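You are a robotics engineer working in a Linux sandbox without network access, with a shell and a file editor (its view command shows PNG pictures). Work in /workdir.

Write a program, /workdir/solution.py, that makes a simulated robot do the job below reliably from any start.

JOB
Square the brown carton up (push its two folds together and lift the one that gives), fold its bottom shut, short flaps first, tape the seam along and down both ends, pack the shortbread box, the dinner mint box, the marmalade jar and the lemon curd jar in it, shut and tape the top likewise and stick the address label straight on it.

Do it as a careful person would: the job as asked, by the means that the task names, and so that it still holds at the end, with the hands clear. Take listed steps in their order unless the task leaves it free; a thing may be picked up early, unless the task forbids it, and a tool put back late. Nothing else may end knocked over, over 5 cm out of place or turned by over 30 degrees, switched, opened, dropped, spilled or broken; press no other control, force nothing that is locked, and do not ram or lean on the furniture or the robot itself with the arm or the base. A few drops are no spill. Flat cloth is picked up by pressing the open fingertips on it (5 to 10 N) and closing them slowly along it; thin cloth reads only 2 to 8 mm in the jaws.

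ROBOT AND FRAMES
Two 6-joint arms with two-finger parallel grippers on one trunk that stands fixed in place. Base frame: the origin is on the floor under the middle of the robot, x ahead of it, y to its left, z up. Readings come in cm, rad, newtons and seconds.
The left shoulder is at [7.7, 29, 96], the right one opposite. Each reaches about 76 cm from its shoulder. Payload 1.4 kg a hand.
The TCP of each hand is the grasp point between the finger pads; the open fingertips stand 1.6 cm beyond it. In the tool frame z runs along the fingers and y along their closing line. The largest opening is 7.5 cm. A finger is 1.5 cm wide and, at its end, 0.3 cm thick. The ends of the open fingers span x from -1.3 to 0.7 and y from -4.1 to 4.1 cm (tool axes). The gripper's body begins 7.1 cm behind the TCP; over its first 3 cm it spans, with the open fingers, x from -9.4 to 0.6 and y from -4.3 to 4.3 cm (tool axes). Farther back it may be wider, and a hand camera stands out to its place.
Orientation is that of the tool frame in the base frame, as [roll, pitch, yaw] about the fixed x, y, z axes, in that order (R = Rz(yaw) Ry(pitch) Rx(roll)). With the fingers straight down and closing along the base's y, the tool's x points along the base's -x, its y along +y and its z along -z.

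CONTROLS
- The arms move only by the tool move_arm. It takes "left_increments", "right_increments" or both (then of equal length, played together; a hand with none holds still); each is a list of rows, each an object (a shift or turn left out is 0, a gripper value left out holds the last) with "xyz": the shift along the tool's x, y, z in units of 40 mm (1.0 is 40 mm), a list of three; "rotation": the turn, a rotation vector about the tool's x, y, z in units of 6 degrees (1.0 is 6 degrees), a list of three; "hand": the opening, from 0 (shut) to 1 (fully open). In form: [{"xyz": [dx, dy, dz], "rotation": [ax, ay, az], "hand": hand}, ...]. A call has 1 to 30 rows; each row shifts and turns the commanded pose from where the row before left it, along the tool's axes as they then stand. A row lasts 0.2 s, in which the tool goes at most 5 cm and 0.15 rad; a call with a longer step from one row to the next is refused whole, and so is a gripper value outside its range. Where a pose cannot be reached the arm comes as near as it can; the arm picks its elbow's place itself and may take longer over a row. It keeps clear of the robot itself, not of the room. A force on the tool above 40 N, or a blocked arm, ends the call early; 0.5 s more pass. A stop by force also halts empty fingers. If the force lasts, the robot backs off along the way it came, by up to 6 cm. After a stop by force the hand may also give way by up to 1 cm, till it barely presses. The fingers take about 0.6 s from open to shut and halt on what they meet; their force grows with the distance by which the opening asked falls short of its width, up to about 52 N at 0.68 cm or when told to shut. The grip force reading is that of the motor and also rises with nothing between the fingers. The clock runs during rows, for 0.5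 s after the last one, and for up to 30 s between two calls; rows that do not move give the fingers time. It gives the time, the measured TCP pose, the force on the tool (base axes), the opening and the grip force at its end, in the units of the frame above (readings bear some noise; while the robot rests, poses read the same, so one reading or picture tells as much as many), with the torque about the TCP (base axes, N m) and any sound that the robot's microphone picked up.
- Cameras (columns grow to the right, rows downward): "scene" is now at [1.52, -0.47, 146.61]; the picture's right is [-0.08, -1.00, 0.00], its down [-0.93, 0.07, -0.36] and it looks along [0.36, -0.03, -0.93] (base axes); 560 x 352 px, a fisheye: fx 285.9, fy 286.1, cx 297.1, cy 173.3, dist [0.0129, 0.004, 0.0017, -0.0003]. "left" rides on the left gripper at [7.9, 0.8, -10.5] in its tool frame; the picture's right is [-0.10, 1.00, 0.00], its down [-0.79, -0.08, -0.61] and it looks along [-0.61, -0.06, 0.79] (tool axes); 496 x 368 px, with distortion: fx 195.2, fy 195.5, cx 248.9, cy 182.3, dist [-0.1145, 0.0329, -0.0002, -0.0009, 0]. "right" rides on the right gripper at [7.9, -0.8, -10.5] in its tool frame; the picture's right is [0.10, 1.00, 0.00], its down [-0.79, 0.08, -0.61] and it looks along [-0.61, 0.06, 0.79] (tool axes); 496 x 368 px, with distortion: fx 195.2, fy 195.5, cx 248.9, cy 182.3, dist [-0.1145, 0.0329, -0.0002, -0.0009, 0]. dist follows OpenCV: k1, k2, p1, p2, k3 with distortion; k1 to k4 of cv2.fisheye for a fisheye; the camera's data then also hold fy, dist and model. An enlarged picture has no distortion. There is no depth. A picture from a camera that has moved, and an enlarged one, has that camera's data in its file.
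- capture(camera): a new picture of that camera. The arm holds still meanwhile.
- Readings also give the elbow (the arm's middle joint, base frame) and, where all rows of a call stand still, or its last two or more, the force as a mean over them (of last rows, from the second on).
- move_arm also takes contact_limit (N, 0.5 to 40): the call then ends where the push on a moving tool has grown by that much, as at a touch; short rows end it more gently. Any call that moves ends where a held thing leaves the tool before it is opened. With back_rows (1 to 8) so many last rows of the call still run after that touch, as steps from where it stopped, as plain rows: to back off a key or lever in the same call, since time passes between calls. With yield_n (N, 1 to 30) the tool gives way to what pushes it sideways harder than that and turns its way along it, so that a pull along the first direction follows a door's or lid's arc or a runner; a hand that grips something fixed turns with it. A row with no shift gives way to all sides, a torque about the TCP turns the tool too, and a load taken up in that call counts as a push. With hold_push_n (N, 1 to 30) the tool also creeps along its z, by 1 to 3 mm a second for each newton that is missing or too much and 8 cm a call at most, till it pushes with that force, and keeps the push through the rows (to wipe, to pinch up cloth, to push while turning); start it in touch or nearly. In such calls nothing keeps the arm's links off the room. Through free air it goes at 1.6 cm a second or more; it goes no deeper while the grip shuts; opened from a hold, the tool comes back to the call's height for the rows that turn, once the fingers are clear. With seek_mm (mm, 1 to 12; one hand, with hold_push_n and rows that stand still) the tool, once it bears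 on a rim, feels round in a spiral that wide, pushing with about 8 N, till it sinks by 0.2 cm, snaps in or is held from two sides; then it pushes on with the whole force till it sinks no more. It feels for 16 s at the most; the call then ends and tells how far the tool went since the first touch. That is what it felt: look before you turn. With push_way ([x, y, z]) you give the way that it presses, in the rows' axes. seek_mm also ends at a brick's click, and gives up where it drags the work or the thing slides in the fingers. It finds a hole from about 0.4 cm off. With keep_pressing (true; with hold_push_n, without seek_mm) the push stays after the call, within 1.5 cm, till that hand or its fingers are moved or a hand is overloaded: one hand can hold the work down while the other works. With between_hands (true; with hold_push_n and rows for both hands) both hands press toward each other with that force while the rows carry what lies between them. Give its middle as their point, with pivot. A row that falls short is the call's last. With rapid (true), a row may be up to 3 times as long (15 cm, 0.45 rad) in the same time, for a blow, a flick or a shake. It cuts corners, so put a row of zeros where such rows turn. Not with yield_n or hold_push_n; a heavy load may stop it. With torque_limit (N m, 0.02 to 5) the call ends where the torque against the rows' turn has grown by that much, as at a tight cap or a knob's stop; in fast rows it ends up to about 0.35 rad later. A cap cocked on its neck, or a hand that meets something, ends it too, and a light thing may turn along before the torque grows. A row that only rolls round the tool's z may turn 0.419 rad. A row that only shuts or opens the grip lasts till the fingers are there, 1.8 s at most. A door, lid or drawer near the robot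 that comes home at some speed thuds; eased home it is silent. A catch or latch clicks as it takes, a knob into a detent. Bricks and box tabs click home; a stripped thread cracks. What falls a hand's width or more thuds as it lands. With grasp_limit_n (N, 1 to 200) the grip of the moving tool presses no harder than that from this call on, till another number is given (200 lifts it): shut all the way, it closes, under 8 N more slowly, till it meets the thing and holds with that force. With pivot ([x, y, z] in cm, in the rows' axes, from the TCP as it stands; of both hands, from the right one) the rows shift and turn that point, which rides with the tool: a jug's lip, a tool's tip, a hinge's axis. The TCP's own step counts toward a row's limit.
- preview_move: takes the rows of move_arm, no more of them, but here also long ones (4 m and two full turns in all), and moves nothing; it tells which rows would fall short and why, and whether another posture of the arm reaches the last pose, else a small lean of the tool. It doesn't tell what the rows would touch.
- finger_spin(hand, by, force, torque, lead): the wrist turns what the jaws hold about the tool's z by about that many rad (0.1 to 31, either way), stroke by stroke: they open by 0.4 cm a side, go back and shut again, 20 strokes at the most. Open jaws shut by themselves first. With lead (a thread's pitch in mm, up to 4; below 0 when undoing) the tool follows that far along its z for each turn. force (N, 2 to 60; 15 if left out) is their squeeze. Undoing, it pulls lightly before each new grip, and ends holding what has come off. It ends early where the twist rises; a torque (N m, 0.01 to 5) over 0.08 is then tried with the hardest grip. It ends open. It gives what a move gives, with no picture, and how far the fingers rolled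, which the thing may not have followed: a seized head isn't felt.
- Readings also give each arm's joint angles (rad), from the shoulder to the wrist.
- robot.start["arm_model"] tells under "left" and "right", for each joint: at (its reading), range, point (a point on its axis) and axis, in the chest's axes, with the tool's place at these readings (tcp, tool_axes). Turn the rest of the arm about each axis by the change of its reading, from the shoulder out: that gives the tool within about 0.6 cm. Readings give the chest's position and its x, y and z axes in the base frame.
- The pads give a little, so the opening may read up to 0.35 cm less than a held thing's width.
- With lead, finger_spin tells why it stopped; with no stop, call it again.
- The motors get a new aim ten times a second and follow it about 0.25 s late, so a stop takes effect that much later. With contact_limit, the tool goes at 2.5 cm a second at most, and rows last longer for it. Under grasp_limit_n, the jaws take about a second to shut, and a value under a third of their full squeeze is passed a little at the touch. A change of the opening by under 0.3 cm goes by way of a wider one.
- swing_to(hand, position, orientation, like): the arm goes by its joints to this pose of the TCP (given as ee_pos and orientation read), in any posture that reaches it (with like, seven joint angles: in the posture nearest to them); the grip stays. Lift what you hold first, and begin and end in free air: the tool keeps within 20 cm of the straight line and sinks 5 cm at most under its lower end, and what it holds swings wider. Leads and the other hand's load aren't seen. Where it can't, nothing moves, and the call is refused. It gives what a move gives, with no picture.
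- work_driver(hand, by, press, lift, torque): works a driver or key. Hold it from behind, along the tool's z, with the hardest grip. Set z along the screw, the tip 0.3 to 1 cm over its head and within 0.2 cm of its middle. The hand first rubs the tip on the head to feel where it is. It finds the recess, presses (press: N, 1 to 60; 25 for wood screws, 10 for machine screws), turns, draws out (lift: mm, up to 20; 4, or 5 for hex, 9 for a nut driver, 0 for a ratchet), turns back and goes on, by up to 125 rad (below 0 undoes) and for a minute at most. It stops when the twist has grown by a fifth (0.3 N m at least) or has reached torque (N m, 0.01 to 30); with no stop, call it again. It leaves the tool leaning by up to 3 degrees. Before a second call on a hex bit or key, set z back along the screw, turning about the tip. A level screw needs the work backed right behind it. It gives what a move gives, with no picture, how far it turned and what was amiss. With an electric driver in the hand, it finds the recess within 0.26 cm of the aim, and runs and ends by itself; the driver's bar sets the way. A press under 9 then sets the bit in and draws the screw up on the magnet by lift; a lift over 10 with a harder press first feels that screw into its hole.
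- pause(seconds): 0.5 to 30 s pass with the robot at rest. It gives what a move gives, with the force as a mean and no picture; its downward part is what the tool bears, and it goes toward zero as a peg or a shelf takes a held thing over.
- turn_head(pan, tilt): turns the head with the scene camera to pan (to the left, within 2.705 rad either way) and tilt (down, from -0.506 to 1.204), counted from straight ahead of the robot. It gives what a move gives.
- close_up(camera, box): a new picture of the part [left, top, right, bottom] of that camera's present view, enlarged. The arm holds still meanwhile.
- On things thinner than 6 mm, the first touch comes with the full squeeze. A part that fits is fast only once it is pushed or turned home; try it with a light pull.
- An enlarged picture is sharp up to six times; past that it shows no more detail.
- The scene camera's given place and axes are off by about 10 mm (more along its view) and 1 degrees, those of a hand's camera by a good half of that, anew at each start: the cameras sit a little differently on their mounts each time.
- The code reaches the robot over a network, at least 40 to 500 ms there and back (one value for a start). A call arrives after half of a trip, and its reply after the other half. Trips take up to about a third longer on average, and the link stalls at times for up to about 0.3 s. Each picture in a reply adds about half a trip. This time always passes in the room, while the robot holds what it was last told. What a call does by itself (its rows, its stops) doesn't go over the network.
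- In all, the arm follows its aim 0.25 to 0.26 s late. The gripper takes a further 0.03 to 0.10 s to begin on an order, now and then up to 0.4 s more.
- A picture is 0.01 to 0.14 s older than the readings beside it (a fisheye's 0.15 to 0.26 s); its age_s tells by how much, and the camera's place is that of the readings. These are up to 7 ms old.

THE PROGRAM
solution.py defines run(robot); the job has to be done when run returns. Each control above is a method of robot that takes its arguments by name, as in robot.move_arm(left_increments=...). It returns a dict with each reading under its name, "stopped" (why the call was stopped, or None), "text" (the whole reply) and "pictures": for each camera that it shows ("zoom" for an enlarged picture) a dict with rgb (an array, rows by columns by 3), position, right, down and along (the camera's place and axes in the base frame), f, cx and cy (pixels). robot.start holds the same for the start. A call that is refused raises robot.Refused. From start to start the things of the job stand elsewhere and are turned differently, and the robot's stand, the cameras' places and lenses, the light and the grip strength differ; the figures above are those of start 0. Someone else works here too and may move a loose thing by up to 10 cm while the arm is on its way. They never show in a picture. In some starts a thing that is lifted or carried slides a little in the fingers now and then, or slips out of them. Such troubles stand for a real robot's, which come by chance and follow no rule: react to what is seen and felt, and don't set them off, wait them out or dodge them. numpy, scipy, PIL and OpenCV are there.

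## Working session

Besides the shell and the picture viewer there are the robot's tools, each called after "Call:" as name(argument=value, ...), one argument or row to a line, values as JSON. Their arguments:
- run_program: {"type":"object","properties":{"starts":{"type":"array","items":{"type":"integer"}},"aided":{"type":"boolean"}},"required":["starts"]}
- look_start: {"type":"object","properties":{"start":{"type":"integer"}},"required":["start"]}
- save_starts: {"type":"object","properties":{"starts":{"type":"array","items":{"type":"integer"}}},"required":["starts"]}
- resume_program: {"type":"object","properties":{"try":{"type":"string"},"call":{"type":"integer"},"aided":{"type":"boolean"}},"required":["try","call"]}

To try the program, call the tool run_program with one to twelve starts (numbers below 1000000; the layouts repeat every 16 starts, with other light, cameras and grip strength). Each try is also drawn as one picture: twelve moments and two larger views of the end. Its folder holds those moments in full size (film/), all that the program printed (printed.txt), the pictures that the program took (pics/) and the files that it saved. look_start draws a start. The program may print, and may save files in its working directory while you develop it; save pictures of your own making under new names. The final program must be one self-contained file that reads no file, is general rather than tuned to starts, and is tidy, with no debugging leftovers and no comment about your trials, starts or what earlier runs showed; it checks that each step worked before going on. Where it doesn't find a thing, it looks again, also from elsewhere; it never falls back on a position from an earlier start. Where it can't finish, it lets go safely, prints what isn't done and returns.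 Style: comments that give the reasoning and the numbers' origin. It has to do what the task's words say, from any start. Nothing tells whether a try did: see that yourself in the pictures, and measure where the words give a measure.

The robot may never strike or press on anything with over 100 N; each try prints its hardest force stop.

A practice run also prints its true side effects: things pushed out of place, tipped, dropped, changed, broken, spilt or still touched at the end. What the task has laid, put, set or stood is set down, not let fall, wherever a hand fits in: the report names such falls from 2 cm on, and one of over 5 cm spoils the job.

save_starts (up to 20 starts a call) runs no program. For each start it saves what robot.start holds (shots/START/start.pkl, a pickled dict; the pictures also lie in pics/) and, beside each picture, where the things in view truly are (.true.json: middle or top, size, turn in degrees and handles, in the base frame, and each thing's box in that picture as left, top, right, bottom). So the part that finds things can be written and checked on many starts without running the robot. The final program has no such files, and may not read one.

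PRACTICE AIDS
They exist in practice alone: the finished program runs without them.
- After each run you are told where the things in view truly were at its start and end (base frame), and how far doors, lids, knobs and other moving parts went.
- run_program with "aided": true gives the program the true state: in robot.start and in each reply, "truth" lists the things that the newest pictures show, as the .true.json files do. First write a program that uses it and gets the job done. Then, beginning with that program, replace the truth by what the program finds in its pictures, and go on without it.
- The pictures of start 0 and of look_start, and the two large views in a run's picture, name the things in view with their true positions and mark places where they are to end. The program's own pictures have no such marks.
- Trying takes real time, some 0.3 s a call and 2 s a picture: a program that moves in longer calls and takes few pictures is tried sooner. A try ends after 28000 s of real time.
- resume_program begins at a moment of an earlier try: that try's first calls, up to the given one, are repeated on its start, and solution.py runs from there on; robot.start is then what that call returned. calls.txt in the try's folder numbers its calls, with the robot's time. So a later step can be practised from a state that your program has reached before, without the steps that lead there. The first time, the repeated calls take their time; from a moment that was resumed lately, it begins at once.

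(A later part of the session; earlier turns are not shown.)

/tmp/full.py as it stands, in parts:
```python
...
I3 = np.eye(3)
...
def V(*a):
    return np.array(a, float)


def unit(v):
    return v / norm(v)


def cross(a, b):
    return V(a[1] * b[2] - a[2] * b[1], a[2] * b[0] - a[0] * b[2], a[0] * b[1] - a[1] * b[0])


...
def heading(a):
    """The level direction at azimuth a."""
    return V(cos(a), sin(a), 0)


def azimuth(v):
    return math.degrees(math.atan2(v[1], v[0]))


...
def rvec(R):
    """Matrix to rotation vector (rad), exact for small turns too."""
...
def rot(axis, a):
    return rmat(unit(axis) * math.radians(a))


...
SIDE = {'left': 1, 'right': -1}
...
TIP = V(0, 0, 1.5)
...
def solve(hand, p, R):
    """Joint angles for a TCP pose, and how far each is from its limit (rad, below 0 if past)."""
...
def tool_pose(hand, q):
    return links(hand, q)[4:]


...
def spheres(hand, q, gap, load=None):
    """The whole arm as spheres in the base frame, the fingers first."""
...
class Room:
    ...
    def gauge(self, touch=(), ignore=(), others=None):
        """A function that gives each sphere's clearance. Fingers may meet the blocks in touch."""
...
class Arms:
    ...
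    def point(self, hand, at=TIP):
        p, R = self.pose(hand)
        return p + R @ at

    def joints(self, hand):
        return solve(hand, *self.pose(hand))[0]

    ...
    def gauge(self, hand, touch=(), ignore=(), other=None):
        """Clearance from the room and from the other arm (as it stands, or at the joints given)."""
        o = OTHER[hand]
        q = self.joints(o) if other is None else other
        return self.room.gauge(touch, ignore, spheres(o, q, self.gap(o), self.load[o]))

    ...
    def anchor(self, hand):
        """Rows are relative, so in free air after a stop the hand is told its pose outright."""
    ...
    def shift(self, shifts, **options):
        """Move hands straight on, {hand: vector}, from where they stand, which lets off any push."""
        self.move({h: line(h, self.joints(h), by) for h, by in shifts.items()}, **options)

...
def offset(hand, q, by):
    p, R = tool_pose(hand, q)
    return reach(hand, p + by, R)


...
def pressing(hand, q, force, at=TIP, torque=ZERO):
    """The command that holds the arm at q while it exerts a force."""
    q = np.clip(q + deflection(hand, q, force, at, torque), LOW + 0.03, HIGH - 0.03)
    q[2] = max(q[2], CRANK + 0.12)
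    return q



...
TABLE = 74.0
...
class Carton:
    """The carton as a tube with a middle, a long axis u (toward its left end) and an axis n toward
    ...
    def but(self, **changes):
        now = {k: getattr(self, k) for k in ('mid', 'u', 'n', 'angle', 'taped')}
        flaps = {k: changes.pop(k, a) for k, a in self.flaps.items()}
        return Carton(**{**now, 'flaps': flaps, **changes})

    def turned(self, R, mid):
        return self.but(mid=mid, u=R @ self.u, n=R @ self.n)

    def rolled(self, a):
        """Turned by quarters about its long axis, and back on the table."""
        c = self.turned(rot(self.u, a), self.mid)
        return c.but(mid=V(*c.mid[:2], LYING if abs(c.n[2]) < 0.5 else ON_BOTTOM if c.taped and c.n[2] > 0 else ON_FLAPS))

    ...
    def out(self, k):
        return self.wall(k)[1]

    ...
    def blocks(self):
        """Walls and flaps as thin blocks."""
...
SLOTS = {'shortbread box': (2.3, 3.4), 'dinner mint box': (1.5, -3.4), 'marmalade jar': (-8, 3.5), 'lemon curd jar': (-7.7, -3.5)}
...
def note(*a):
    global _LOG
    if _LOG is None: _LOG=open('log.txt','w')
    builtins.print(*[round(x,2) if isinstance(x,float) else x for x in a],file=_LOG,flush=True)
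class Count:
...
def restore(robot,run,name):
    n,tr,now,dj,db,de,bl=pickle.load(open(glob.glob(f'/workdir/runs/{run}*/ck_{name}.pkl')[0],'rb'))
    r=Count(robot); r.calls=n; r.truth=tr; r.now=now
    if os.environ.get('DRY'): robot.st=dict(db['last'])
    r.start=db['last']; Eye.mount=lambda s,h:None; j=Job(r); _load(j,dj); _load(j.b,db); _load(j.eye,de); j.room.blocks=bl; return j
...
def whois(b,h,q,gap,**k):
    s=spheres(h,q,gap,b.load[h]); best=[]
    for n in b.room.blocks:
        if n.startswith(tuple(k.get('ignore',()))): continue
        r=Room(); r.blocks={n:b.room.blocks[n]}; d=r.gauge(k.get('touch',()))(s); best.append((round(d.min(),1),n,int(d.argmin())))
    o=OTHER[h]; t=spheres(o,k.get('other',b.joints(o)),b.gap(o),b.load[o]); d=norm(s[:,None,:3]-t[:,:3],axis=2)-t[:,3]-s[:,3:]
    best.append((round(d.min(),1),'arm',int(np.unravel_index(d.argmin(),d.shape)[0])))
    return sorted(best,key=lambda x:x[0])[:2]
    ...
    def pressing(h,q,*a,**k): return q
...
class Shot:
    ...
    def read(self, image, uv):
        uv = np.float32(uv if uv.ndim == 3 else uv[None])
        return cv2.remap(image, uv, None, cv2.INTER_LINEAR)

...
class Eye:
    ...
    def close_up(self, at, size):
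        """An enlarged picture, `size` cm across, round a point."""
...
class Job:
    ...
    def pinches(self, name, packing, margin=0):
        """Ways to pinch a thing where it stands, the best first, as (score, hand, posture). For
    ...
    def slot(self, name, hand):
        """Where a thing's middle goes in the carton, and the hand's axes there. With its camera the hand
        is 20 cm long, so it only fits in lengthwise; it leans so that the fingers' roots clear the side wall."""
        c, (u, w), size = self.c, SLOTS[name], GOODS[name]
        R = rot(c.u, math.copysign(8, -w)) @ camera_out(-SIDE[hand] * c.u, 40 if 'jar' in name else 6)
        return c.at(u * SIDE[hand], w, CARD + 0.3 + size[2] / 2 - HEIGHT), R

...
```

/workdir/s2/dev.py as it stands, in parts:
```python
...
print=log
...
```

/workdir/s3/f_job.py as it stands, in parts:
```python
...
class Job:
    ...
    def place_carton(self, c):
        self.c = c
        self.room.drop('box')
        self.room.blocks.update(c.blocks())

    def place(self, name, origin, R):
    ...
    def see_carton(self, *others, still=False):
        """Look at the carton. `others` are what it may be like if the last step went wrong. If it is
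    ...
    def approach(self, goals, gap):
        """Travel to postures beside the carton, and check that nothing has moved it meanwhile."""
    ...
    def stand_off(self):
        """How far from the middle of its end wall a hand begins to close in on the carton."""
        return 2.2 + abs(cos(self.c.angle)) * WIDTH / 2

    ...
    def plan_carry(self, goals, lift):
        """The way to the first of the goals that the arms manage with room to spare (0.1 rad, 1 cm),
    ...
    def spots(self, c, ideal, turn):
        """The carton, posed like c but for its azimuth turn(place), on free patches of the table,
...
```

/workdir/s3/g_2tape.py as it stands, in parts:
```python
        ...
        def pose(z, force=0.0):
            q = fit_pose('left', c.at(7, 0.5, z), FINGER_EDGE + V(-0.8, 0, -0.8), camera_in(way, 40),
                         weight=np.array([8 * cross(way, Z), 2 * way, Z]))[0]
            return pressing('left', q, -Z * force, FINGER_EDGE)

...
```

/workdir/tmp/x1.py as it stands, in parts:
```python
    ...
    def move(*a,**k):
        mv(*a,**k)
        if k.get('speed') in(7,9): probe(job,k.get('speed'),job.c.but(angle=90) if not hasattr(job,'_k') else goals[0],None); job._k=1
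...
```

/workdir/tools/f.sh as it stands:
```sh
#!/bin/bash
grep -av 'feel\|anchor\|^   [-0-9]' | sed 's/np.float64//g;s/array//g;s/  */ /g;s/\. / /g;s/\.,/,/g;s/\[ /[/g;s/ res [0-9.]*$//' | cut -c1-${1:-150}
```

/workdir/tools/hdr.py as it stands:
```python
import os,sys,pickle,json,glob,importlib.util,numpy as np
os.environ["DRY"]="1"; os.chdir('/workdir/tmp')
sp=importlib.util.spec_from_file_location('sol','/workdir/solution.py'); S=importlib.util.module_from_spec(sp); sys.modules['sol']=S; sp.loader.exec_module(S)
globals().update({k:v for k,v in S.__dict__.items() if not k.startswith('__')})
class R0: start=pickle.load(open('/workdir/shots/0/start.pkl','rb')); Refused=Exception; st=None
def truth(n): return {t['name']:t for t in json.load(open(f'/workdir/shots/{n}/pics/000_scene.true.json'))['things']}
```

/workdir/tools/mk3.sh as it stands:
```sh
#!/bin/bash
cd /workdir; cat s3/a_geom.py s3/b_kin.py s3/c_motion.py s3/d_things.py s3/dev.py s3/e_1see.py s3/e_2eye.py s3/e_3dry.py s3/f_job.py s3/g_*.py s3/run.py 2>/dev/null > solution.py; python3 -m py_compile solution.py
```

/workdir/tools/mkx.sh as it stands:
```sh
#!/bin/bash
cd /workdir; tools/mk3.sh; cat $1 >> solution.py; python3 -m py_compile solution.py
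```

```bash
cd /workdir; ls runs/077_start28/pics | grep "^5[01]" | grep png | tr '\n' ' '; ls runs/077_start28/film | tr '\n' ' '; grep -a -n "force\|!!" runs/077_start28/log.txt | tail -8 | cut -c1-200; sed -n 1,110p s3/e_2eye.py
```

```text
504_zoom.png 507_zoom.png 509_zoom.png 511_zoom.png 515_zoom.png 519_zoom.png 00_0s.png 01_38s.png 02_74s.png 03_138s.png 04_225s.png 05_327s.png 06_539s.png 07_705s.png 08_881s.png 09_1089s.png 10_1275s.png 11_1516s.png 

DECK = (V(4.05, 0, 88.5), I3, V(23.2, 83, 0))  # the top of the robot's own trunk
TABLE_SIZE = V(69.5, 99.8, 3)
OPEN_FINGER = np.array([(x, 3.75 + y, z) for x, z, ys in ((0.5, 1.6, (0.2, 0.25)), (-1.2, 1.6, (0.2, 0.25)),
                                                          (0.5, -7, (0.5, 2.7)), (-8.1, -7, (0.5, 2.7))) for y in ys])
JAR = ('other', np.vstack([ring(ZERO, 2.58, -2.5, 1), ring(ZERO, 2.48, 2.7)]))
HUB = V(-10.55, 5.8, 0)
HANDLE = np.vstack([corners(V(-23, 3.25, 0), I3, V(12.4, 1.65, 2.5) + 0.6 * k) for k in I3])
# For each thing: the pieces of its model, the first of which is searched for; the height of its
# origin; and the turns to try.
LOOKS = {
    'gun': ([('red', ring(HUB, 3.88, 2.45)), ('roll', ring(HUB, 5.4, -2.4, 2.4)), ('red', HANDLE)], GUN_Z, range(-180, 180, 8)),
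    'label': ([('white', corners(ZERO, I3, V(*LABEL, 0)))], LABEL_Z, range(-56, 57, 8)),
    'shortbread box': ([('red', corners(ZERO, I3, GOODS['shortbread box']))], TABLE + 1.8, range(-90, 90, 10)),
    'dinner mint box': ([('green', corners(ZERO, I3, GOODS['dinner mint box']))], TABLE + 1.5, range(-90, 90, 10)),
    'marmalade jar': ([('gold', ring(ZERO, 2.48, 2.7, 2.2)), JAR], TABLE + 3, [0]),
    'lemon curd jar': ([JAR, ('silver', ring(ZERO, 2.48, 2.7))], TABLE + 3, [0]),
}
# From the side, the tape shows on its way from the roll to the roller.
TAPING_GUN = [('red', ring(HUB, 3.88, 2.7)), ('red', HANDLE),
              ('roll', np.vstack([ring(HUB, 5.4, -2.15, 2.6), ring(ZERO, 1.2, -2.15, 2.6)]))]


def first(pair):
    return pair[0]


class Eye:
    """Finds things. Each finding begins with how well it was seen, from 0 to 1. The head stays
    where `calibrate` turns it."""

    def __init__(self, arms):
        self.b, self.room = arms, arms.room
        self.fix, self.view = (I3, ZERO), None
        self.mounts = {hand: self.mount(hand) for hand in SIDE}

    def mount(self, hand):
        """How far a hand's camera sits from its given place, by the open fingers in its first picture."""
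        (p, R), shot = self.b.pose(hand), Shot(self.b.robot.start['pictures'][hand])
        on_fingers = np.array([(0, side * y, z) for side in (1, -1) for y in (4.4, 4.8, 5.2) for z in (-3, -4, -5)])
        shot.balance(np.median(shot.colours(p + on_fingers @ R.T), 0))
        fingers = [('dark', OPEN_FINGER), ('dark', OPEN_FINGER * (1, -1, 1))]
        v, support, _ = fit(shot, lambda v: placed(fingers, p - shot.axes @ v, R), V(0.3, 0.3, 0.7),
                            lambda points: (points - p) @ R[:, 2] < -4, (1.2, 1, 0.7, 0.5, 0.3, 0.2))
        return I3, v * (support > 0.5)

    def overview(self):
        shot = Shot(self.b.robot.capture(camera='scene')['pictures']['scene'], self.fix)
        keep(self, 'all', shot)
        deck = np.array([(x, y, DECK[0][2]) for x in (7, 9, 11, 13) for y in range(-18, 19, 3)])
        self.view = shot.balance(self.view.grey if self.view else np.median(shot.colours(deck), 0))
        return self.view

    def close_up(self, at, size):
        """An enlarged picture, `size` cm across, round a point."""
        view = self.view
        half = size / 2 / norm(at - view.at) * view.f
        mid = np.clip(view.pixels(at), half, V(*view.rgb.shape[1::-1]) - half)
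        box = [int(k) for k in np.r_[mid - half, mid + half]]
        shot = Shot(self.b.robot.close_up(camera='scene', box=box)['pictures']['zoom'], self.fix)
        keep(self, 'zoom', shot)
        return shot.balance(view.grey)

    def from_hand(self, hand):
        """A hand camera's picture, its colours set by the table in it."""
        shot = Shot(self.b.robot.capture(camera=hand)['pictures'][hand], self.mounts[hand])
        keep(self, 'hand', shot)
        return shot.balance(shot.bluest(self.table_points(TABLE, 2)) * self.view.grey / self.blue)

    def table_points(self, z, step):
        """A grid over the table, up to the leaflet."""
        x, y = np.meshgrid(self.front + np.arange(0, 50, step), self.side + np.arange(0, 100, step))
        return np.dstack([x, y, np.full(x.shape, z)])

    def cover(self, shot, *but):
        """A test for points that the robot hides, or any thing whose name does not begin as in `but`."""
        balls = np.vstack([spheres(h, self.b.joints(h), self.b.gap(h)) for h in SIDE]) + (0, 0, 0, 0.6)
        balls = balls[norm(balls[:, :3] - shot.at, axis=1) > balls[:, 3] + 3]
        blocks = [k for name, k in self.room.blocks.items() if not name.startswith(but + ('table', 'wall', 'deck'))]
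        deck = (DECK[0] - Z, I3, DECK[2] + V(1.4, 1.4, 1))
        return lambda p: shot.hidden(p, balls, blocks) | (p[:, 2] < 83) & shot.hidden(p, blocks=[deck])

    def calibrate(self):
        """Find the table, and put the head camera's place right by the outlines of table and trunk."""
        self.b.robot.turn_head(pan=-0.15, tilt=1.1)
        self.fix, self.view = (I3, ZERO), None
        shot = self.overview()
        cover, mid = self.cover(shot), V(57, -16, TABLE - 1.5)
        mid += scan(shot, [('blue', corners(mid, I3, TABLE_SIZE))], mid, 24, [0], cover, 2.0)[0]

        def model(v):
            pieces = [('black', corners(*DECK)), ('blue', corners(mid + V(v[6], v[7], 0), I3, TABLE_SIZE))]
            return [(colour, (p - shot.at - shot.axes @ v[:3]) @ rmat(shot.axes @ v[3:6]) + shot.at) for colour, p in pieces]

        v, support, _ = fit(shot, model, V(1, 1, 1.5, 0.017, 0.017, 0.017, 5, 5), cover, (4, 3, 2, 1.2, 0.8, 0.5, 0.4))
        note('calibrated', v[:3], np.degrees(v[3:6]), mid[:2] + v[6:], support)
        expect(support > 0.5, 'the table was not found')
        self.fix = (rmat(v[3:6]), v[:3])
        self.view = Shot(shot.pic, self.fix).balance(shot.grey)
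        self.front, self.side, _ = corner = mid + V(v[6], v[7], 0) - TABLE_SIZE / 2
        self.blue = self.view.bluest(self.table_points(TABLE, 2))
        self.furnish(corner)

    def furnish(self, corner):
        """The table stands in a corner, with a leaflet along its back and a counter on its left."""
        for name, at, size in (('table', (30, 50, -2), (60, 102, 10)), ('wall', (20, -7.5, 29), (110, 10, 100)),
                               ('wall counter', (38, 128.5, -4.5), (60, 50, 50)), ('wall left', (44, 120.5, 29), (36, 36, 60)),
                               ('wall back', (53.7, 58.5, 24), (8, 100, 60))):
            self.room.put(name, corner + at, I3, size)
```

```bash
cd /workdir; cat > tmp/pk.py <<'E'
exec(open('/workdir/tools/hdr.py').read())
j=restore(R0(),'077_start28',6); c=j.c
def spare(hand):
    poses = [(*j.slot(name, hand), 0 if 'jar' in name else 3) for name in SLOTS]
    return min(solve(hand, p - SIDE[hand] * j.c.u * along, R)[1].min() for p, R, along in poses)
for az in (76,85,95,105):
  print('az',az)
  for x in (50,46,43,40,36,32):
    row=[]
    for y in (4,0,-4,-8,-12,-16):
        j.c=c.turned(rot(Z,az-azimuth(c.u)),V(x,y,c.mid[2])); row.append('%4d/%3d'%(100*spare('left'),100*spare('right')))
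    print(x,*row)
E
python3 tmp/pk.py; for r in runs/07[147]_start*; do echo $r $(grep -a -B1 "^packer" $r/log.txt | tools/f.sh 200 | cut -c1-42 | tr '\n' ' ') $(grep -a -A3 "^pack " $r/log.txt | grep -a "^set" | awk '{printf "%s ",$2}'); done | grep packer
```

```text
az 76
50    8/-30   -6/-14  -22/  0  -39/ 12  -56/ 24  -75/ 33
46   28/-11   12/  5   -3/ 20  -21/ 33  -39/ 46  -59/ 56
43   43/  2   26/ 19    9/ 35   -8/ 49  -27/ 62  -47/ 73
40   57/ 15   40/ 33   22/ 49    3/ 65  -16/ 78  -37/ 84
36   75/ 31   57/ 50   38/ 68   18/ 84   -2/ 87  -23/ 79
32   83/ 47   73/ 66   52/ 85   31/ 81   10/ 71  -11/ 63
az 85
50    5/-27   -9/-12  -25/  2  -41/ 15  -59/ 26  -77/ 36
46   25/ -9    9/  7   -6/ 22  -24/ 36  -42/ 48  -61/ 59
43   40/  4   24/ 21    6/ 37  -11/ 52  -30/ 65  -50/ 75
40   54/ 17   37/ 35   19/ 51    0/ 67  -18/ 79  -39/ 83
36   72/ 33   54/ 52   35/ 70   15/ 84   -4/ 89  -25/ 82
32   85/ 48   70/ 68   50/ 87   29/ 82    8/ 72  -13/ 65
az 95
50    2/-25  -12/ -9  -27/  5  -44/ 18  -61/ 29  -80/ 40
46   22/ -6    7/  9   -9/ 25  -26/ 39  -44/ 52  -63/ 62
43   37/  6   21/ 24    4/ 40  -13/ 55  -32/ 68  -52/ 74
40   51/ 19   35/ 37   17/ 54   -1/ 70  -21/ 78  -41/ 81
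36   70/ 35   52/ 54   33/ 72   13/ 82   -6/ 86  -27/ 84
32   87/ 50   68/ 70   48/ 85   27/ 85    6/ 75  -15/ 68
az 105
50    0/-22  -14/ -6  -30/  8  -46/ 21  -63/ 33  -82/ 43
46   19/ -3    4/ 13  -11/ 28  -28/ 42  -46/ 55  -65/ 60
43   34/  9   19/ 27    2/ 43  -15/ 58  -34/ 69  -53/ 63
40   49/ 22   32/ 40   15/ 57   -3/ 71  -22/ 76  -42/ 66
36   68/ 38   50/ 57   31/ 75   12/ 81   -8/ 83  -29/ 72
32   85/ 53   66/ 73   46/ 83   26/ 86    5/ 79  -16/ 73
runs/071_start13 see#222 0.93 [37.2 -16.3 79 ] 82 n1 a90 [ packer right -0.31 0.86 0.01 -0.06 -0.14 -0.17
runs/071_start14 see#225 0.90 [41.9 0.1 79 ] 91 n1 a90 [0, packer left 0.28 0.27 0.45 0.52 0.52 0.72
runs/071_start15 see#163 0.96 [37.1 -12.4 79 ] 88 n1 a90 [ packer right -0.11 0.87 0.01 -0.01 -0.04 0.03
runs/071_start16 see#213 0.94 [41.6 -14.6 78.9] 86 n1 a90 packer right -0.38 0.78 0.46 -0.2 -0.39 -0.43
runs/071_start21 see#310 0.98 [33.2 -8 79 ] 84 n1 a90 [0, packer left 0.26 0.87 0.58 0.58 0.7 0.72
runs/071_start22 see#187 0.92 [41.4 -14.2 79 ] 87 n1 a90 [ packer right -0.35 0.78 0.03 0.12 0.01 0.28
runs/074_start12 see#177 0.94 [49.1 -11.8 79 ] 84 n1 a90 [ packer right -0.54 0.31 0.8 2.32 0.0 0.1 -0.38 -0.48
runs/074_start18 see#175 0.98 [36.8 -18.5 79 ] 83 n1 a90 [ packer right -0.42 0.82 -0.15 0.17 0.17 0.11
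runs/074_start19 see#172 0.96 [32.5 -20.3 79 ] 86 n1 a90 [ packer right -0.39 0.63 0.28 0.06 0.25 0.45
runs/074_start22 see#188 0.96 [43 -8.1 79 ] 85 n1 a90 [1, packer right -0.12 0.52 0.1 0.34 0.09 0.26
runs/074_start23 see#186 0.92 [34.6 -6.1 79 ] 83 n1 a90 [1 packer left 0.31 0.85 0.39 0.77 0.75 0.8
runs/074_start24 see#200 0.93 [29.9 -8.6 79 ] 90 n1 a90 [0 packer left 0.32 0.74 0.19 0.48 0.32 0.59
runs/074_start25 see#207 0.93 [43.4 -10 79 ] 88 n1 a90 [1, packer right -0.23 0.58 0.57 0.08 -0.26 -0.21
runs/077_start26 see#173 0.96 [33.9 -3.9 78.9] 84 n1 a90 [ packer left 0.44 0.79 0.6 0.45 0.69 0.57
runs/077_start27 see#178 0.92 [33.7 -5.9 78.9] 87 n1 a90 [ packer left 0.34 0.86 0.96 0.67 0.81 0.95
runs/077_start28 see#210 0.94 [49.7 -11.6 79 ] 86 n1 a90 [ packer right -0.57 0.28 1.02 2.34 -0.04 2.39 -0.05 2.54 -0.04 0.11 -0.54 -0.28
runs/077_start29 see#184 0.91 [35.3 -16.2 79 ] 83 n1 a90 [ packer right -0.24 0.79 0.07 -0.08 -0.07 -0.18
runs/077_start31 see#195 0.96 [36.9 -12.4 79 ] 84 n1 a90 [ packer right -0.09 0.88 0.12 0.02 0.01 -0.01
runs/077_start32 see#191 0.93 [41.2 -10.2 79 ] 81 n1 a90 [ packer right -0.14 0.68 0.1 0.16 -0.37 -0.23
runs/077_start36 see#297 0.91 [29.6 -14.7 79 ] 86 n1 a90 [ packer right -0.0 0.58 -0.02 -0.23 -0.06 0.06
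runs/077_start37 see#176 0.94 [37.5 -9.9 79 ] 86 n1 a90 [0 packer left 0.0 0.83 0.8 1.22 0.72 0.68
```

```bash
cd /workdir; cat > tmp/x_roll.py <<'E'

def tilt_state(b):
    t=b.robot.now; P={k:V(*v['centre']) for k,v in t.items() if k.startswith('brown carton ') and 'centre' in v}
    ns=[]
    for k in ('left','right','front','back'):
        row=[P.get(f'brown carton {k} bottom flap'), P.get(f'brown carton {k} wall') if k!='front' else (V(*t['brown carton']['centre']) if 'brown carton' in t else None), P.get(f'brown carton {k} top flap')]
        row=[r for r in row if r is not None]
        if len(row)>1: ns.append(unit(row[0]-row[-1]))
    n=unit(sum(ns)) if ns else V(0,0,np.nan)
    w=[t[k]['now'] for k in('brown carton left wall','brown carton right wall') if k in t]
    return round(math.degrees(math.asin(n[2])),0) if ns else None, w[:1], P.get('brown carton right wall'), P.get('brown carton left wall')
def carry(self, goals, lift):
    b = self.b
    squeeze = 10 if self.c.taped else 8.5
    keys, gaps, q = self.plan_carry(goals, lift)
    for h in SIDE:
        note(h,gaps[h],[ (np.round(10*keys[i].axes.T@tool_pose(h,q[h][i])[1][:,1]),np.round(10*keys[i].axes.T@tool_pose(h,q[h][i])[1][:,2])) for i in (0,len(keys)//2,-1)])
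    self.approach({h: offset(h, q[h][0], SIDE[h] * keys[0].u * self.stand_off()) for h in SIDE}, gaps)
    pressed = {h: [pressing(h, p, -SIDE[h] * c.u * squeeze + Z * 1.5 * (k > 0 and lift > 0))
                   for k, (p, c) in enumerate(zip(q[h], keys))] for h in SIDE}
    b.move({h: [q[h][0], pressed[h][0]] for h in SIDE}, speed=7, rest=1)
    for i in range(len(keys)):
        if i: b.move({h: [pressed[h][i]] for h in SIDE}, speed=9)
        b.robot.close_up(camera='scene',box=[170,90,400,320])
        note(i, round(math.degrees(math.asin(np.clip(keys[i].n[2],-1,1)))), keys[i].mid, tilt_state(b), [(b.point(h)-keys[i].mid, np.degrees(keys[i].axes.T@rvec(b.pose(h)[1]@tool_pose(h,q[h][i])[1].T)).round()) for h in SIDE])
def run(robot):
    job=restore(robot,'077_start17',1)
    job.b.last=robot.start; job.b.robot.calls=82
    job.b.told={h:job.b.joints(h) for h in SIDE}
    job.b.adrift=set(SIDE)
    job.place_carton(Carton(V(36.2,-.2,82.6),heading(85),heading(175),86.))
    job.b.shift({h:SIDE[h]*job.c.u*1 for h in SIDE})
    for h in SIDE: job.b.anchor(h)
    job.see_carton()
    c=job.c.but(angle=90).rolled(90 if job.c.n @ cross(Z, job.c.u) > -0.7 else -90)
    carry(job,job.spots(c,V(38,-8),lambda p:np.clip(azimuth(job.c.u),83,87)),2.0)
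E
tools/mkx.sh tmp/x_roll.py; sed -n 76,96p runs/077_start17/calls.txt | tr '\n' ';'
```

```text
76 109.5 s close_up;77 116.0 s move_arm;78 116.1 s close_up;79 118.1 s move_arm;80 120.6 s move_arm;81 122.4 s move_arm;82 122.5 s close_up;83 125.3 s move_arm;84 125.5 s close_up;85 127.7 s move_arm;86 133.5 s move_arm;87 135.5 s move_arm;88 135.7 s close_up;89 136.2 s capture;90 137.0 s close_up;91 144.2 s move_arm;92 145.4 s move_arm;93 145.6 s close_up;94 146.2 s capture;95 147.2 s close_up;96 150.4 s pause;
```

Call:
resume_program(
  try="077_start17",
  call=82,
  aided=true,
)

```text
start 17: the program ran to its end; ended at 143 s after 24 calls; force stops 0; side effects: gift carton right is still touched; gift carton left is still touched; picture: runs/078_start17/film.png
truly, at the start (base frame, cm): brown carton middle [29.8, -2.9, 74.2], turned -79.0 degrees; shortbread box middle [52.0, 7.8, 75.8], turned 9.0 degrees; brown carton inside top [25.4, -3.8, 82.8], turned -79.0 degrees; dinner mint box middle [53.9, 29.1, 75.5], turned 102.0 degrees; marmalade jar middle [28.0, 18.0, 77.0], turned -62.0 degrees; lemon curd jar middle [40.3, 28.2, 77.0], turned -79.0 degrees; address label middle [52.8, -22.5, 81.5], turned -97.0 degrees; brown carton back wall middle [33.2, -19.5, 75.2], turned to 178.0 degrees (shut 90.0, open 0.0); brown carton back bottom flap middle [24.0, -21.4, 75.2], turned to 0.0 degrees (shut 90.0, open 0.0); brown carton back top flap middle [42.4, -17.7, 75.2], turned to 0.0 degrees (shut 90.0, open 0.0); brown carton left wall middle [29.1, 0.5, 74.9], turned to 2.0 degrees (shut 90.0, open 0.0); brown carton front bottom flap middle [20.6, -4.8, 74.2], turned to 0.0 degrees (shut 90.0, open 0.0); brown carton front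 top flap middle [39.0, -1.0, 74.2], turned to 0.0 degrees (shut 90.0, open 0.0); brown carton left bottom flap middle [20.3, -1.2, 74.9], turned to 0.0 degrees (shut 90.0, open 0.0); brown carton left top flap middle [37.9, 2.3, 74.9], turned to 0.0 degrees (shut 90.0, open 0.0); microwave power dial middle [43.0, 46.7, 110.4], turned to 180.0 degrees (shut 0.0, open 180.0)
truly, at the end (base frame, cm): brown carton middle [25.9, -7.1, 86.9], turned -79.0 degrees; shortbread box middle [48.1, 16.8, 75.8], turned -21.0 degrees; brown carton inside top [31.8, -5.7, 94.6], turned -79.0 degrees; dinner mint box middle [53.9, 29.1, 75.5], turned 102.0 degrees; marmalade jar middle [30.3, 24.6, 77.0], turned -62.0 degrees; lemon curd jar middle [40.3, 28.2, 77.0], turned -79.0 degrees; address label middle [52.8, -22.5, 81.5], turned -97.0 degrees; brown carton right wall middle [35.9, -20.4, 90.9], turned to 70.2 degrees (shut 90.0, open 0.0); brown carton left wall middle [31.5, 3.5, 89.9], turned to 70.2 degrees (shut 90.0, open 0.0); brown carton left top flap middle [35.3, 3.8, 81.7], turned to 1.1 degrees (shut 90.0, open 0.0); brown carton right top flap middle [39.7, -20.0, 82.8], turned to -0.1 degrees (shut 90.0, open 0.0); brown carton right bottom flap middle [32.2, -20.7, 99.1], turned to -0.0 degrees (shut 90.0, open 0.0); brown carton left bottom flap middle [27.8, 3.1, 98.1], turned to 1.1 degrees (shut 90.0, open 0.0); brown carton back wall middle [41.6, -9.7, 94.0], turned to 109.8 degrees (shut 90.0, open 0.0); brown carton front top flap middle [29.9, -6.8, 78.4], turned to 1.6 degrees (shut 90.0, open 0.0); brown carton back top flap middle [45.5, -9.3, 85.5], turned to -1.3 degrees (shut 90.0, open 0.0)
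truly, parts that move: brown carton back wall turns from 90 (shut) to 0 (open) degrees: 178 at the start, 45 to 178 on the way, 109.8 at the end; brown carton back bottom flap turns from 90 (shut) to 0 (open) degrees: 0 at the start, 0 to 0 on the way, 0 at the end; brown carton back top flap turns from 90 (shut) to 0 (open) degrees: 0 at the start, -1.3 to 0 on the way, -1.3 at the end; brown carton left wall turns from 90 (shut) to 0 (open) degrees: 2 at the start, 2 to 135 on the way, 70.2 at the end; brown carton front bottom flap turns from 90 (shut) to 0 (open) degrees: 0 at the start, 0 to 0.3 on the way, 0.1 at the end; brown carton front top flap turns from 90 (shut) to 0 (open) degrees: 0 at the start, 0 to 1.9 on the way, 1.6 at the end; brown carton left bottom flap turns from 90 (shut) to 0 (open) degrees: 0 at the start, 0 to 6.7 on the way, 1.1 at the end; brown carton left top flap turns from 90 (shut) to 0 (open) degrees: 0 at the start, 0 to 2.6 on the way, 1.1 at the end
```

```bash
cd /workdir; tools/f.sh 260 < runs/078_start17/log.txt
```

```text
 see#86 0.87 [36.3 -0.2 82.6] 85 n0 a86 [3, -1, 1, 2] | err [0.1 0.1 -0.2] 0 a88 [1, 0, 0, 0]
carry [34 -8 87.6] 85 0.13 [0, 7.5]
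left 0 [(([8, 6, 0.]), ([-6, 8, -0.])), (([8, 5, -5.]), ([-6, 5, -5.])), (([8, 0, -6.]), ([-6, 0, -8.]))]
right 7.5 [(([1, -9, -5.]), ([9, 3, -4.])), (([1, -9, -5.]), ([9, 3, -4.])), (([1, -9, -5.]), ([9, 3, -4.]))]
 approach 0.87 0.02
0 0 [36.3 -0.2 82.6] (-0.0, [92.2], ([35.1, -12.4, 82.9]), ([37 , 11.9, 82.9])) [(([0.8, 12.1, -0.6]), ([0, 0, 1.])), (([-1 , -12.2, 0.3]), ([-0, -0, -0.]))]
1 0 [36.3 -0.2 84.8] (-1.0, [92.0], ([35.1, -12.4, 85.1]), ([36.9, 11.9, 85 ])) [(([0.8, 12.1, -0.7]), ([1, 0, 1.])), (([-0.9, -12.2, 0.4]), ([-1, -1, -1.]))]
2 15 [35.9 -1.5 88.1] (14.0, [92.1], ([34.9, -13.6, 88.5]), ([36.9, 10.7, 88.3])) [(([0.7, 12.3, -0.7]), ([1, 0, 1.])), (([-1 , -12.1, 0.2]), ([-1, -1, -0.]))]
3 30 [35.5 -2.8 90.5] (29.0, [90.5], ([34.9, -14.9, 91.3]), ([36.7, 9.4, 90.6])) [(([0.6, 12.4, -0.7]), ([1, 0, 1.])), (([-0.8, -12.1, 0.3]), ([-1, -1, -1.]))]
4 45 [35.1 -4.1 91.9] (43.0, [88.2], ([35.2, -16.1, 93.3]), ([36.4, 8.1, 91.8])) [(([0.4, 12.5, -0.8]), ([1, 0, 0.])), (([-0.6, -12.1, 0.6]), ([-1, -1, -1.]))]
5 60 [34.8 -5.4 92.2] (58.0, [86.2], ([35.6, -17.4, 94.2]), ([36 , 6.8, 91.8])) [(([0.2, 12.5, -0.8]), ([2, -0, 0.])), (([-0.3, -12 , 1 ]), ([-1, -2, -2.]))]
6 75 [34.4 -6.7 91.5] (73.0, [86.1], ([35.9, -18.9, 93.2]), ([35.7, 5.4, 91.4])) [(([0.2, 12.5, -0.2]), ([2, 0, -0.])), (([-0.1, -12.1, 0.8]), ([-1, -2, -3.]))]
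7 90 [34 -8 89.7] (72.0, [85.4], ([36.4, -20 , 92.1]), ([35.1, 4.2, 89.8])) [(([-0 , 12.6, -0.1]), ([2, -0, 0.])), (([0.6, -12 , 1.3]), ([-3, -4, -3.]))]
8 90 [34 -8 87.6] (65.0, [70.3], ([35.9, -20.4, 90.9]), ([31.5, 3.5, 89.9])) [(([0.3, 11.9, 0.5]), ([0, 1, -0.])), (([-0.1, -12.1, 1.5]), ([1, -3, -2.]))]
```

```bash
cd /workdir; grep -a -B4 "at 40 N" runs/07[1-4]*/log.txt | tools/f.sh 170; cat > tmp/pn.py <<'E'
exec(open('/workdir/tools/hdr.py').read())
j=restore(R0(),'077_start30',0); name='dinner mint box'
j.place('lemon curd jar',V(37.1,24.7,77),I3)
j.place(name,V(65.5,-5,75.5),rot(Z,-105))
print(len(j.pinches(name,False)))
mid,axes,size=j.room.blocks[name]; gauge=j.room.gauge(['box'],[name]); out=[]
for hand in SIDE:
  for s in (1,-1):
    for tilt in (0,15,30,36,42,49,56):
      for along in (0,-1.5,-3,2):
        for lean in range(-24,25,6):
          for skew in (0,10,-10,18,-18,27,-27,34,-34):
           for kind in (camera_out,camera_in):
            way=rot(Z,skew)@axes[:,0]*s
            R=rot(way,lean)@kind(way,tilt); tip=V(*mid[:2],TABLE+1.2+abs(lean)/30)+way*along; p=tip-R@TIP
            q,sl=solve(hand,p,R); a,sa=solve(hand,p+Z*7,R); spare=min(sl.min(),sa.min())
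            if spare>0.03:
                clear=min(gauge(spheres(hand,k,7.5)).min() for k in (q,a))
                out.append((round(min(clear,10*spare),2),hand,s,tilt,along,lean,skew,kind.__name__,round(spare,2),round(clear,1),whois(j.b,hand,q,7.5,ignore=[name],touch=['box'])[0]))
out.sort(key=lambda o:-o[0]); print(len(out))
for o in out[:12]: print(o)
E
tools/mk3.sh; python3 tmp/pn.py; tools/f.sh 160 < runs/077_start30/log.txt | sed -n 2,22p
```

```text
runs/071_start22/log.txt-tape [1.0, 1.0]
runs/071_start22/log.txt-== ckpt 12 call 360 t 846.7
runs/071_start22/log.txt- thing 363 gun 0.56 [50.4 -38.5 76.9] [1 -1.1 -1.7] (54.0, 36)
runs/071_start22/log.txt- gun hover 0.59 [-0 0 -0.]
runs/071_start22/log.txt:STOP 367 stopped in row 2 (right hand): the force on the tool passed its limit at 40 N (t [0.0, 0.0]
runs/071_start22/log.txt:AGAIN put_gun_back stopped in row 2 (right hand): the force on the tool passed its limit at 40 N (the readings are from after the stop); the comm
25
595
(0.93, 'right', -1, 36, -3, 0, -34, 'camera_out', 0.11, 0.9, (0.9, 'table', 0))
(0.88, 'right', -1, 42, 0, 0, -34, 'camera_out', 0.09, 0.9, (0.9, 'table', 0))
(0.88, 'right', -1, 42, -1.5, 0, -27, 'camera_out', 0.13, 0.9, (0.9, 'table', 0))
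(0.88, 'right', -1, 42, -1.5, 0, -34, 'camera_out', 0.18, 0.9, (0.9, 'table', 0))
(0.88, 'right', -1, 42, -3, 0, -18, 'camera_out', 0.12, 0.9, (0.9, 'table', 0))
(0.88, 'right', -1, 42, -3, 0, -27, 'camera_out', 0.21, 0.9, (0.9, 'table', 0))
(0.88, 'right', -1, 42, -3, 0, -34, 'camera_out', 0.26, 0.9, (0.9, 'table', 0))
(0.83, 'right', -1, 49, 0, 0, -18, 'camera_out', 0.13, 0.8, (0.8, 'table', 0))
(0.83, 'right', -1, 49, -1.5, 0, -10, 'camera_out', 0.09, 0.8, (0.8, 'table', 0))
(0.83, 'right', -1, 49, -3, 0, -10, 'camera_out', 0.14, 0.8, (0.8, 'table', 0))
(0.72, 'right', -1, 36, -1.5, -6, -34, 'camera_out', 0.08, 0.7, (0.7, 'table', 0))
(0.72, 'right', -1, 36, -3, -6, -18, 'camera_out', 0.08, 0.7, (0.7, 'table', 0))
 see#5 0.87 [41.7 -11.4 74.4] 91 n0 a2 [0, 1, 2, 0] | err [-0.2 -0.1 -0.3] 1 a2 [0, 1, 0, 0]
== ckpt 0 call 11 t 2.3
place lemon curd jar left 8.25 [41.9 14.6 77 ] [37.3 24.7 77 ]
 below 0.77 [0 -0.6 0.9] -0.0
pinch lemon curd jar left 5.11 [0.9 -0.8 0.7]
set -0.07 5.11 | C[41.8, -2.8, 74.2] y-89.0 t0 wall 2 bot 0 nan 0
place dinner mint box left 2.41 [61.4 3.9 75.5] [49.3 27.2 75.5]
 below 0.93 [0.6 -0.8 0.4] -0.74
pinch dinner mint box left 0.0 [-0.3 2.5 0.2]
AGAIN <lambda> the dinner mint box is not in the hand
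 see#33 0.91 [41.7 -11.4 74.4] 91 n0 a2 [0, 0, 2, 0] | err [-0.2 -0.1 -0.3] 1 a2 [0, 0, 0, 0]
AGAIN <lambda> the dinner mint box cannot be stood anywhere better
 see#44 0.90 [41.7 -11.4 74.4] 91 n0 a2 [0, 0, 2, 0] | err [-0.2 -0.1 -0.3] 1 a2 [0, 0, 0, 0]
AGAIN <lambda> the dinner mint box cannot be stood anywhere better
 see#53 0.90 [41.7 -11.4 74.4] 91 n0 a2 [0, 0, 2, 0] | err [-0.2 -0.1 -0.3] 1 a2 [0, 0, 0, 0]
AGAIN <lambda> the dinner mint box cannot be stood anywhere better
 see#62 0.90 [41.7 -11.4 74.4] 91 n0 a2 [0, 0, 2, 0] | err [-0.2 -0.1 -0.3] 1 a2 [0, 0, 0, 0]
AGAIN <lambda> the dinner mint box cannot be stood anywhere better
 see#71 0.90 [41.7 -11.4 74.4] 91 n0 a2 [0, 0, 2, 0] | err [-0.2 -0.1 -0.3] 1 a2 [0, 0, 0, 0]
AGAIN <lambda> the dinner mint box cannot be stood anywhere better
 see#80 0.90 [41.7 -11.4 74.4] 91 n0 a2 [0, 0, 2, 0] | err [-0.2 -0.1 -0.3] 1 a2 [0, 0, 0, 0]
```

```bash
cd /workdir; for r in runs/07[147]_start*; do grep -a -B1 "^roll [0-9]* \[-13.6 *-1.2" $r/log.txt | grep -a -v "^--" | grep -a -v "^roll [0-9]* \[-13.6 *-1.2" | cut -c1-24 | sed 's/heard [0-9]*//' | tr '\n' '|'; done; echo; cat tools/ed.py; cat tools/dryc.sh; ls tools
```

```text
   rip, rip|   rip, rip|   rip, rip|   rip, snap, r|   rip|   rip, snap, r|   rip|   rip, rip|   rip|   rip, rip|   rip, rip|   rip, snap, r|   rip|   rip, rip|   rip, rip|   rip, rip|   rip, rip|   rip, rip|   rip, rip|   rip|   rip|   rip, rip|   rip, rip|   rip, rip|   rip, rip|   rip, rip|   rip, rip|   rip, rip|   rip, rip|   rip, rip|   rip, rip|   rip, rip|   rip, rip|   rip|   rip, rip|   rip, rip|   rip, rip|   rip, rip|   rip, rip|   rip, rip|   rip, rip|   rip, rip|   rip, rip|
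import os,re
os.chdir('/workdir/s3')
F={'a':'a_geom.py','b':'b_kin.py','c':'c_motion.py','d':'d_things.py','dev':'dev.py','see':'e_1see.py','eye':'e_2eye.py','dry':'e_3dry.py','f':'f_job.py','flaps':'g_1flaps.py','tape':'g_2tape.py','pack':'g_3pack.py','label':'g_4label.py','run':'run.py'}
def sub(f,a,b,n=1):
    f=F[f]; s=open(f).read(); assert a in s,(f,a); open(f,'w').write(s.replace(a,b) if n==0 else s.replace(a,b,n))
def cut(f,a,b,new):
    f=F[f]; s=open(f).read(); i=s.index(a); j=s.index(b,i) if b else len(s); open(f,'w').write(s[:i]+new+s[j:])
#!/bin/bash
G=${G:-'^carry\|packer\|^place\|^work [0-2-]'} /workdir/tools/dryall.sh "$@" | awk '/^#/{printf "\n"} {printf "%s; ",$0}' | sed 's/place /P /g;s/shortbread box/S/g;s/dinner mint box/M/g;s/marmalade jar/J1/g;s/lemon curd jar/J2/g;s/ 7[57]\.[0-9]\]/]/g;s/ 77 \?\]/]/g;s/carry/c/g;s/ 8[27]\.[68]\]/]/g;s/ 79.3\]/]/g;s/\[7.5, 7.5\]/TT/g;s/\[7.5, 0\]/Tp/g;s/\[0, 7.5\]/pT/g;s/\[0, 0\]/pp/g;s/ 88 / /g'; echo; date
dry.py
dry2.py
dry3.py
dryall.sh
dryc.sh
ed.py
eye.py
f.sh
goods1.py
goods2.py
goods3.py
hdr.py
kin_fit.py
last.sh
lay.py
lg.sh
log.sh
mk.sh
mk2.sh
mk3.sh
mkr.sh
mkx.sh
pose1.py
rect.py
sheet.py
shots.py
tab.py
tape2.py
tape3.py
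two.sh
vis.py
```

```bash
cd /workdir; for r in runs/07[147]_start*; do grep -a -H "heard.*snap" $r/log.txt | awk -F: -v r=$r '{printf "%s;", $2} END{print " " r}' | sed 's/  heard//g'; done; for f in $(grep -a -l "rip, snap, r" runs/07[147]_start*/log.txt); do echo $f; grep -a -B7 -A7 "rip, snap, r" $f | grep -av preview | tools/f.sh 150; done
```

```text
 runs/071_start12
 196 snap; 401 snap; runs/071_start13
 197 snap, rip; 198 snap; 355 rip, snap, rip; 370 snap, rip, snap, rip; 371 snap, rip, snap; runs/071_start14
 135 snap; 298 rip, snap, rip, rip; 314 snap; runs/071_start15
 187 snap; 390 snap, rip, snap; runs/071_start16
 runs/071_start17
 274 snap, rip, rip; 275 snap; 457 snap, rip, rip; 458 snap, rip, snap; runs/071_start21
 160 snap; 332 rip, snap, rip, snap, rip, rip; 348 snap; runs/071_start22
 150 snap; 386 snap, rip; 387 snap; runs/074_start12
 runs/074_start17
 147 snap; 353 snap; runs/074_start18
 145 snap; 343 snap; runs/074_start19
 161 snap; 350 snap; runs/074_start22
 157 snap; 340 snap; runs/074_start23
 172 snap; 353 snap; runs/074_start24
 180 snap; 370 snap; runs/074_start25
 runs/077_start17
 147 snap; 311 snap; runs/077_start26
 145 snap; 298 snap; runs/077_start27
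 184 snap; 472 snap; 517 snap, rip; 518 rip, snap; runs/077_start28
 159 snap; 375 snap; runs/077_start29
 runs/077_start30
 169 snap; 343 snap; runs/077_start31
 166 snap; 377 snap; runs/077_start32
 272 snap; 455 snap, rip, snap, rip, snap; runs/077_start36
 149 snap; 360 snap, rip, snap; runs/077_start37
runs/071_start14/log.txt
shut [-2.5 -4.6 1.6] [6.5 -0.4 -7.6] -242.26 | C[51.9, -13.4, 79.2] y-56.0 t90 wall 90 bot 90 nan nan 90 top 90 90 90 89
 see#349 0.90 [44.7 -18.2 78.7] 124 n1 a90 [90, 90, 90, 90] | err [-0 -0 -0.5] -0 a90 [90, 90, 90, 89]
roll 350 [-16.5 -5 110 ] [-16.5 0 -4.5]
 gun 0.83 moved [0 -0.2 -0.2] [-0 0 0.] err [0.4 -0.2 -0.4]
roll 352 [-15 -5 110] [-14.9 -0.1 -5.3]
 gun 0.81 moved [-0 -0.1 -0.2] [0 0 0.] err [0.6 -0.2 -0.5]
roll 354 [-13.6 -5 110 ] [-13.9 0.1 -5.1]
 heard 355 rip, snap, rip
roll 355 [-13.6 -1.2 103 ] [-13.3 0.5 -0.8]
roll 356 [-10.6 2.2 78 ] [-11 0.4 2.7]
 gun 0.84 moved [-0.3 0.5 -0.8] [-1 -0 -0.] err [0.5 0.1 -0.3]
roll 358 [-10.4 1.6 78 ] [-10.2 0.1 1.6]
 heard 359 rip, rip
roll 359 [-3 1.6 80 ] [-2.9 0.1 1.5]
 gun 0.72 moved [-0.3 -0.3 0.1] [-0 1 2.] err [-0.3 0.4 -0.3]
--
 heard 365 rip
roll 365 [3 1.6 78 ] [3.1 0.4 1.8]
 heard 366 rip, rip
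roll 366 [10.8 1.6 66 ] [10.3 -0.2 1.6]
roll 367 [14 -0.9 43 ] [14.6 0.6 -0.7]
 gun 0.82 moved [1.5 0.3 1.3] [-4 -5 3.] err [-0.1 0.4 0.5]
roll 369 [13.6 -1 43 ] [13.9 0.1 -1.1]
 heard 370 snap, rip, snap, rip
roll 370 [13.6 -4.2 43 ] [13.5 -0.1 -4.2]
 heard 371 snap, rip, snap
roll 371 [13.6 -4.2 50 ] [13.5 0.2 -4 ]
roll 372 [16.6 7 85 ] [16.9 0.6 7.1]
 gun 0.92 moved [-0.5 -0.6 0 ] [7 1 -3.] err [0.1 0 0 ]
 see#382 0.87 [44.8 -18.5 78.9] 124 n1 a90 [90, 91, 91, 90] | err [0.2 -0.2 -0.3] -0 a90 [90, 90, 90, 90]
tape [0.9565221667289734, 0.027512280270457268]
runs/071_start15/log.txt
shut [-2.6 -4.5 1.4] [6.3 -0.5 -7.7] -241.25 | C[49.8, -15.8, 79.2] y-58.0 t90 wall 90 bot 90 nan nan 90 top 90 90 90 88
 see#292 0.91 [42.5 -20.4 78.8] 122 n1 a90 [90, 90, 90, 90] | err [0 -0 -0.4] -0 a90 [90, 90, 90, 88]
roll 293 [-16.5 -5 110 ] [-16.3 0 -4.7]
 gun 0.84 moved [0.4 -0.3 -0.2] [-1 -1 -0.] err [0.4 -0.3 -0.4]
roll 295 [-15 -5 110] [-14.5 -0.1 -5.4]
 gun 0.84 moved [0.2 0 -0.1] [-0 -0 -0.] err [0.6 -0.5 -0.7]
roll 297 [-13.6 -5 110 ] [-14.1 -0.1 -5.1]
 heard 298 rip, snap, rip, rip
roll 298 [-13.6 -1.2 103 ] [-13.2 0.1 -1 ]
roll 299 [-10.6 2.2 78 ] [-10.5 -0 2.2]
 gun 0.87 moved [0.1 0.3 0.3] [1 -0 -1.] err [0.8 0.1 -0.3]
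 heard 301 rip
roll 301 [-10.4 1.6 78 ] [-10.3 -0.1 1.6]
 heard 302 rip, rip
roll 302 [-3 1.6 80 ] [-3 -0.1 1.4]
runs/071_start22/log.txt
shut [-1.4 -5 1.4] [6.4 -0.1 -7.7] -251.54 | C[50.4, 8.7, 79.2] y-36.0 t90 wall 90 bot 90 nan 90 nan top 90 90 90 87
 see#326 0.89 [45.3 1.8 78.8] 144 n1 a90 [90, 90, 90, 90] | err [-0 0.2 -0.4] -0 a90 [90, 90, 90, 87]
roll 327 [-16.5 -5 110 ] [-16.6 -0 -4.9]
 gun 0.82 moved [0.4 -0.2 -0.4] [-1 -1 0.] err [0.5 -0 -0.5]
roll 329 [-15 -5 110] [-14.8 -0.1 -5.3]
 gun 0.85 moved [0 0 0.] [-0 0 -0.] err [0.4 -0 -0.5]
roll 331 [-13.6 -5 110 ] [-13.8 -0.1 -5.1]
 heard 332 rip, snap, rip, snap, rip, rip
roll 332 [-13.6 -1.2 103 ] [-13.2 0.2 -0.8]
roll 333 [-10.6 2.2 78 ] [-10.7 0.4 2.3]
 gun 0.78 moved [-0.3 0 0.1] [-0 1 0.] err [0.3 0.1 -0.6]
roll 335 [-10.4 1.6 78 ] [-10.4 -0 1.5]
 heard 336 rip, rip
roll 336 [-3 1.6 80 ] [-2.9 -0.3 1.1]
 gun 0.83 moved [0.3 0.1 -0.1] [0 -0 1.] err [0.3 0.1 -0.9]
runs/077_start36/log.txt
 heard 450 rip, rip
roll 450 [10.8 1.6 66 ] [9.9 0.2 1.7]
roll 451 [14 -0.9 43 ] [13.3 0.1 -0.9]
 gun 0.77 moved [-0.3 0.1 -0.3] [-1 -0 -0.] err [0.3 -0.4 0.1]
roll 453 [13.6 -1 43 ] [12.9 -0.1 -0.6]
 heard 454 rip, rip
roll 454 [13.6 -4.2 43 ] [13.3 0.1 -4.1]
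 heard 455 snap, rip, snap, rip, snap
roll 455 [13.6 -4.2 50 ] [13.3 0.2 -4.2]
roll 456 [16.6 7 85 ] [16.7 0.3 7.1]
 gun 0.94 moved [-0.2 0.7 0.2] [-0 -2 -0.] err [-0.3 0.4 -0 ]
 laid [-0.3 -0.3 0 ] [0.1 -0.4 0.2]
 see#467 0.91 [36 -14.2 78.9] 123 n1 a90 [90, 82, 89, 91] | err [-0.1 -0 -0.3] -1 a90 [90, 90, 90, 90]
tape [1.0, 0.9999988079071045]
== ckpt 12 call 468 t 967.4
```

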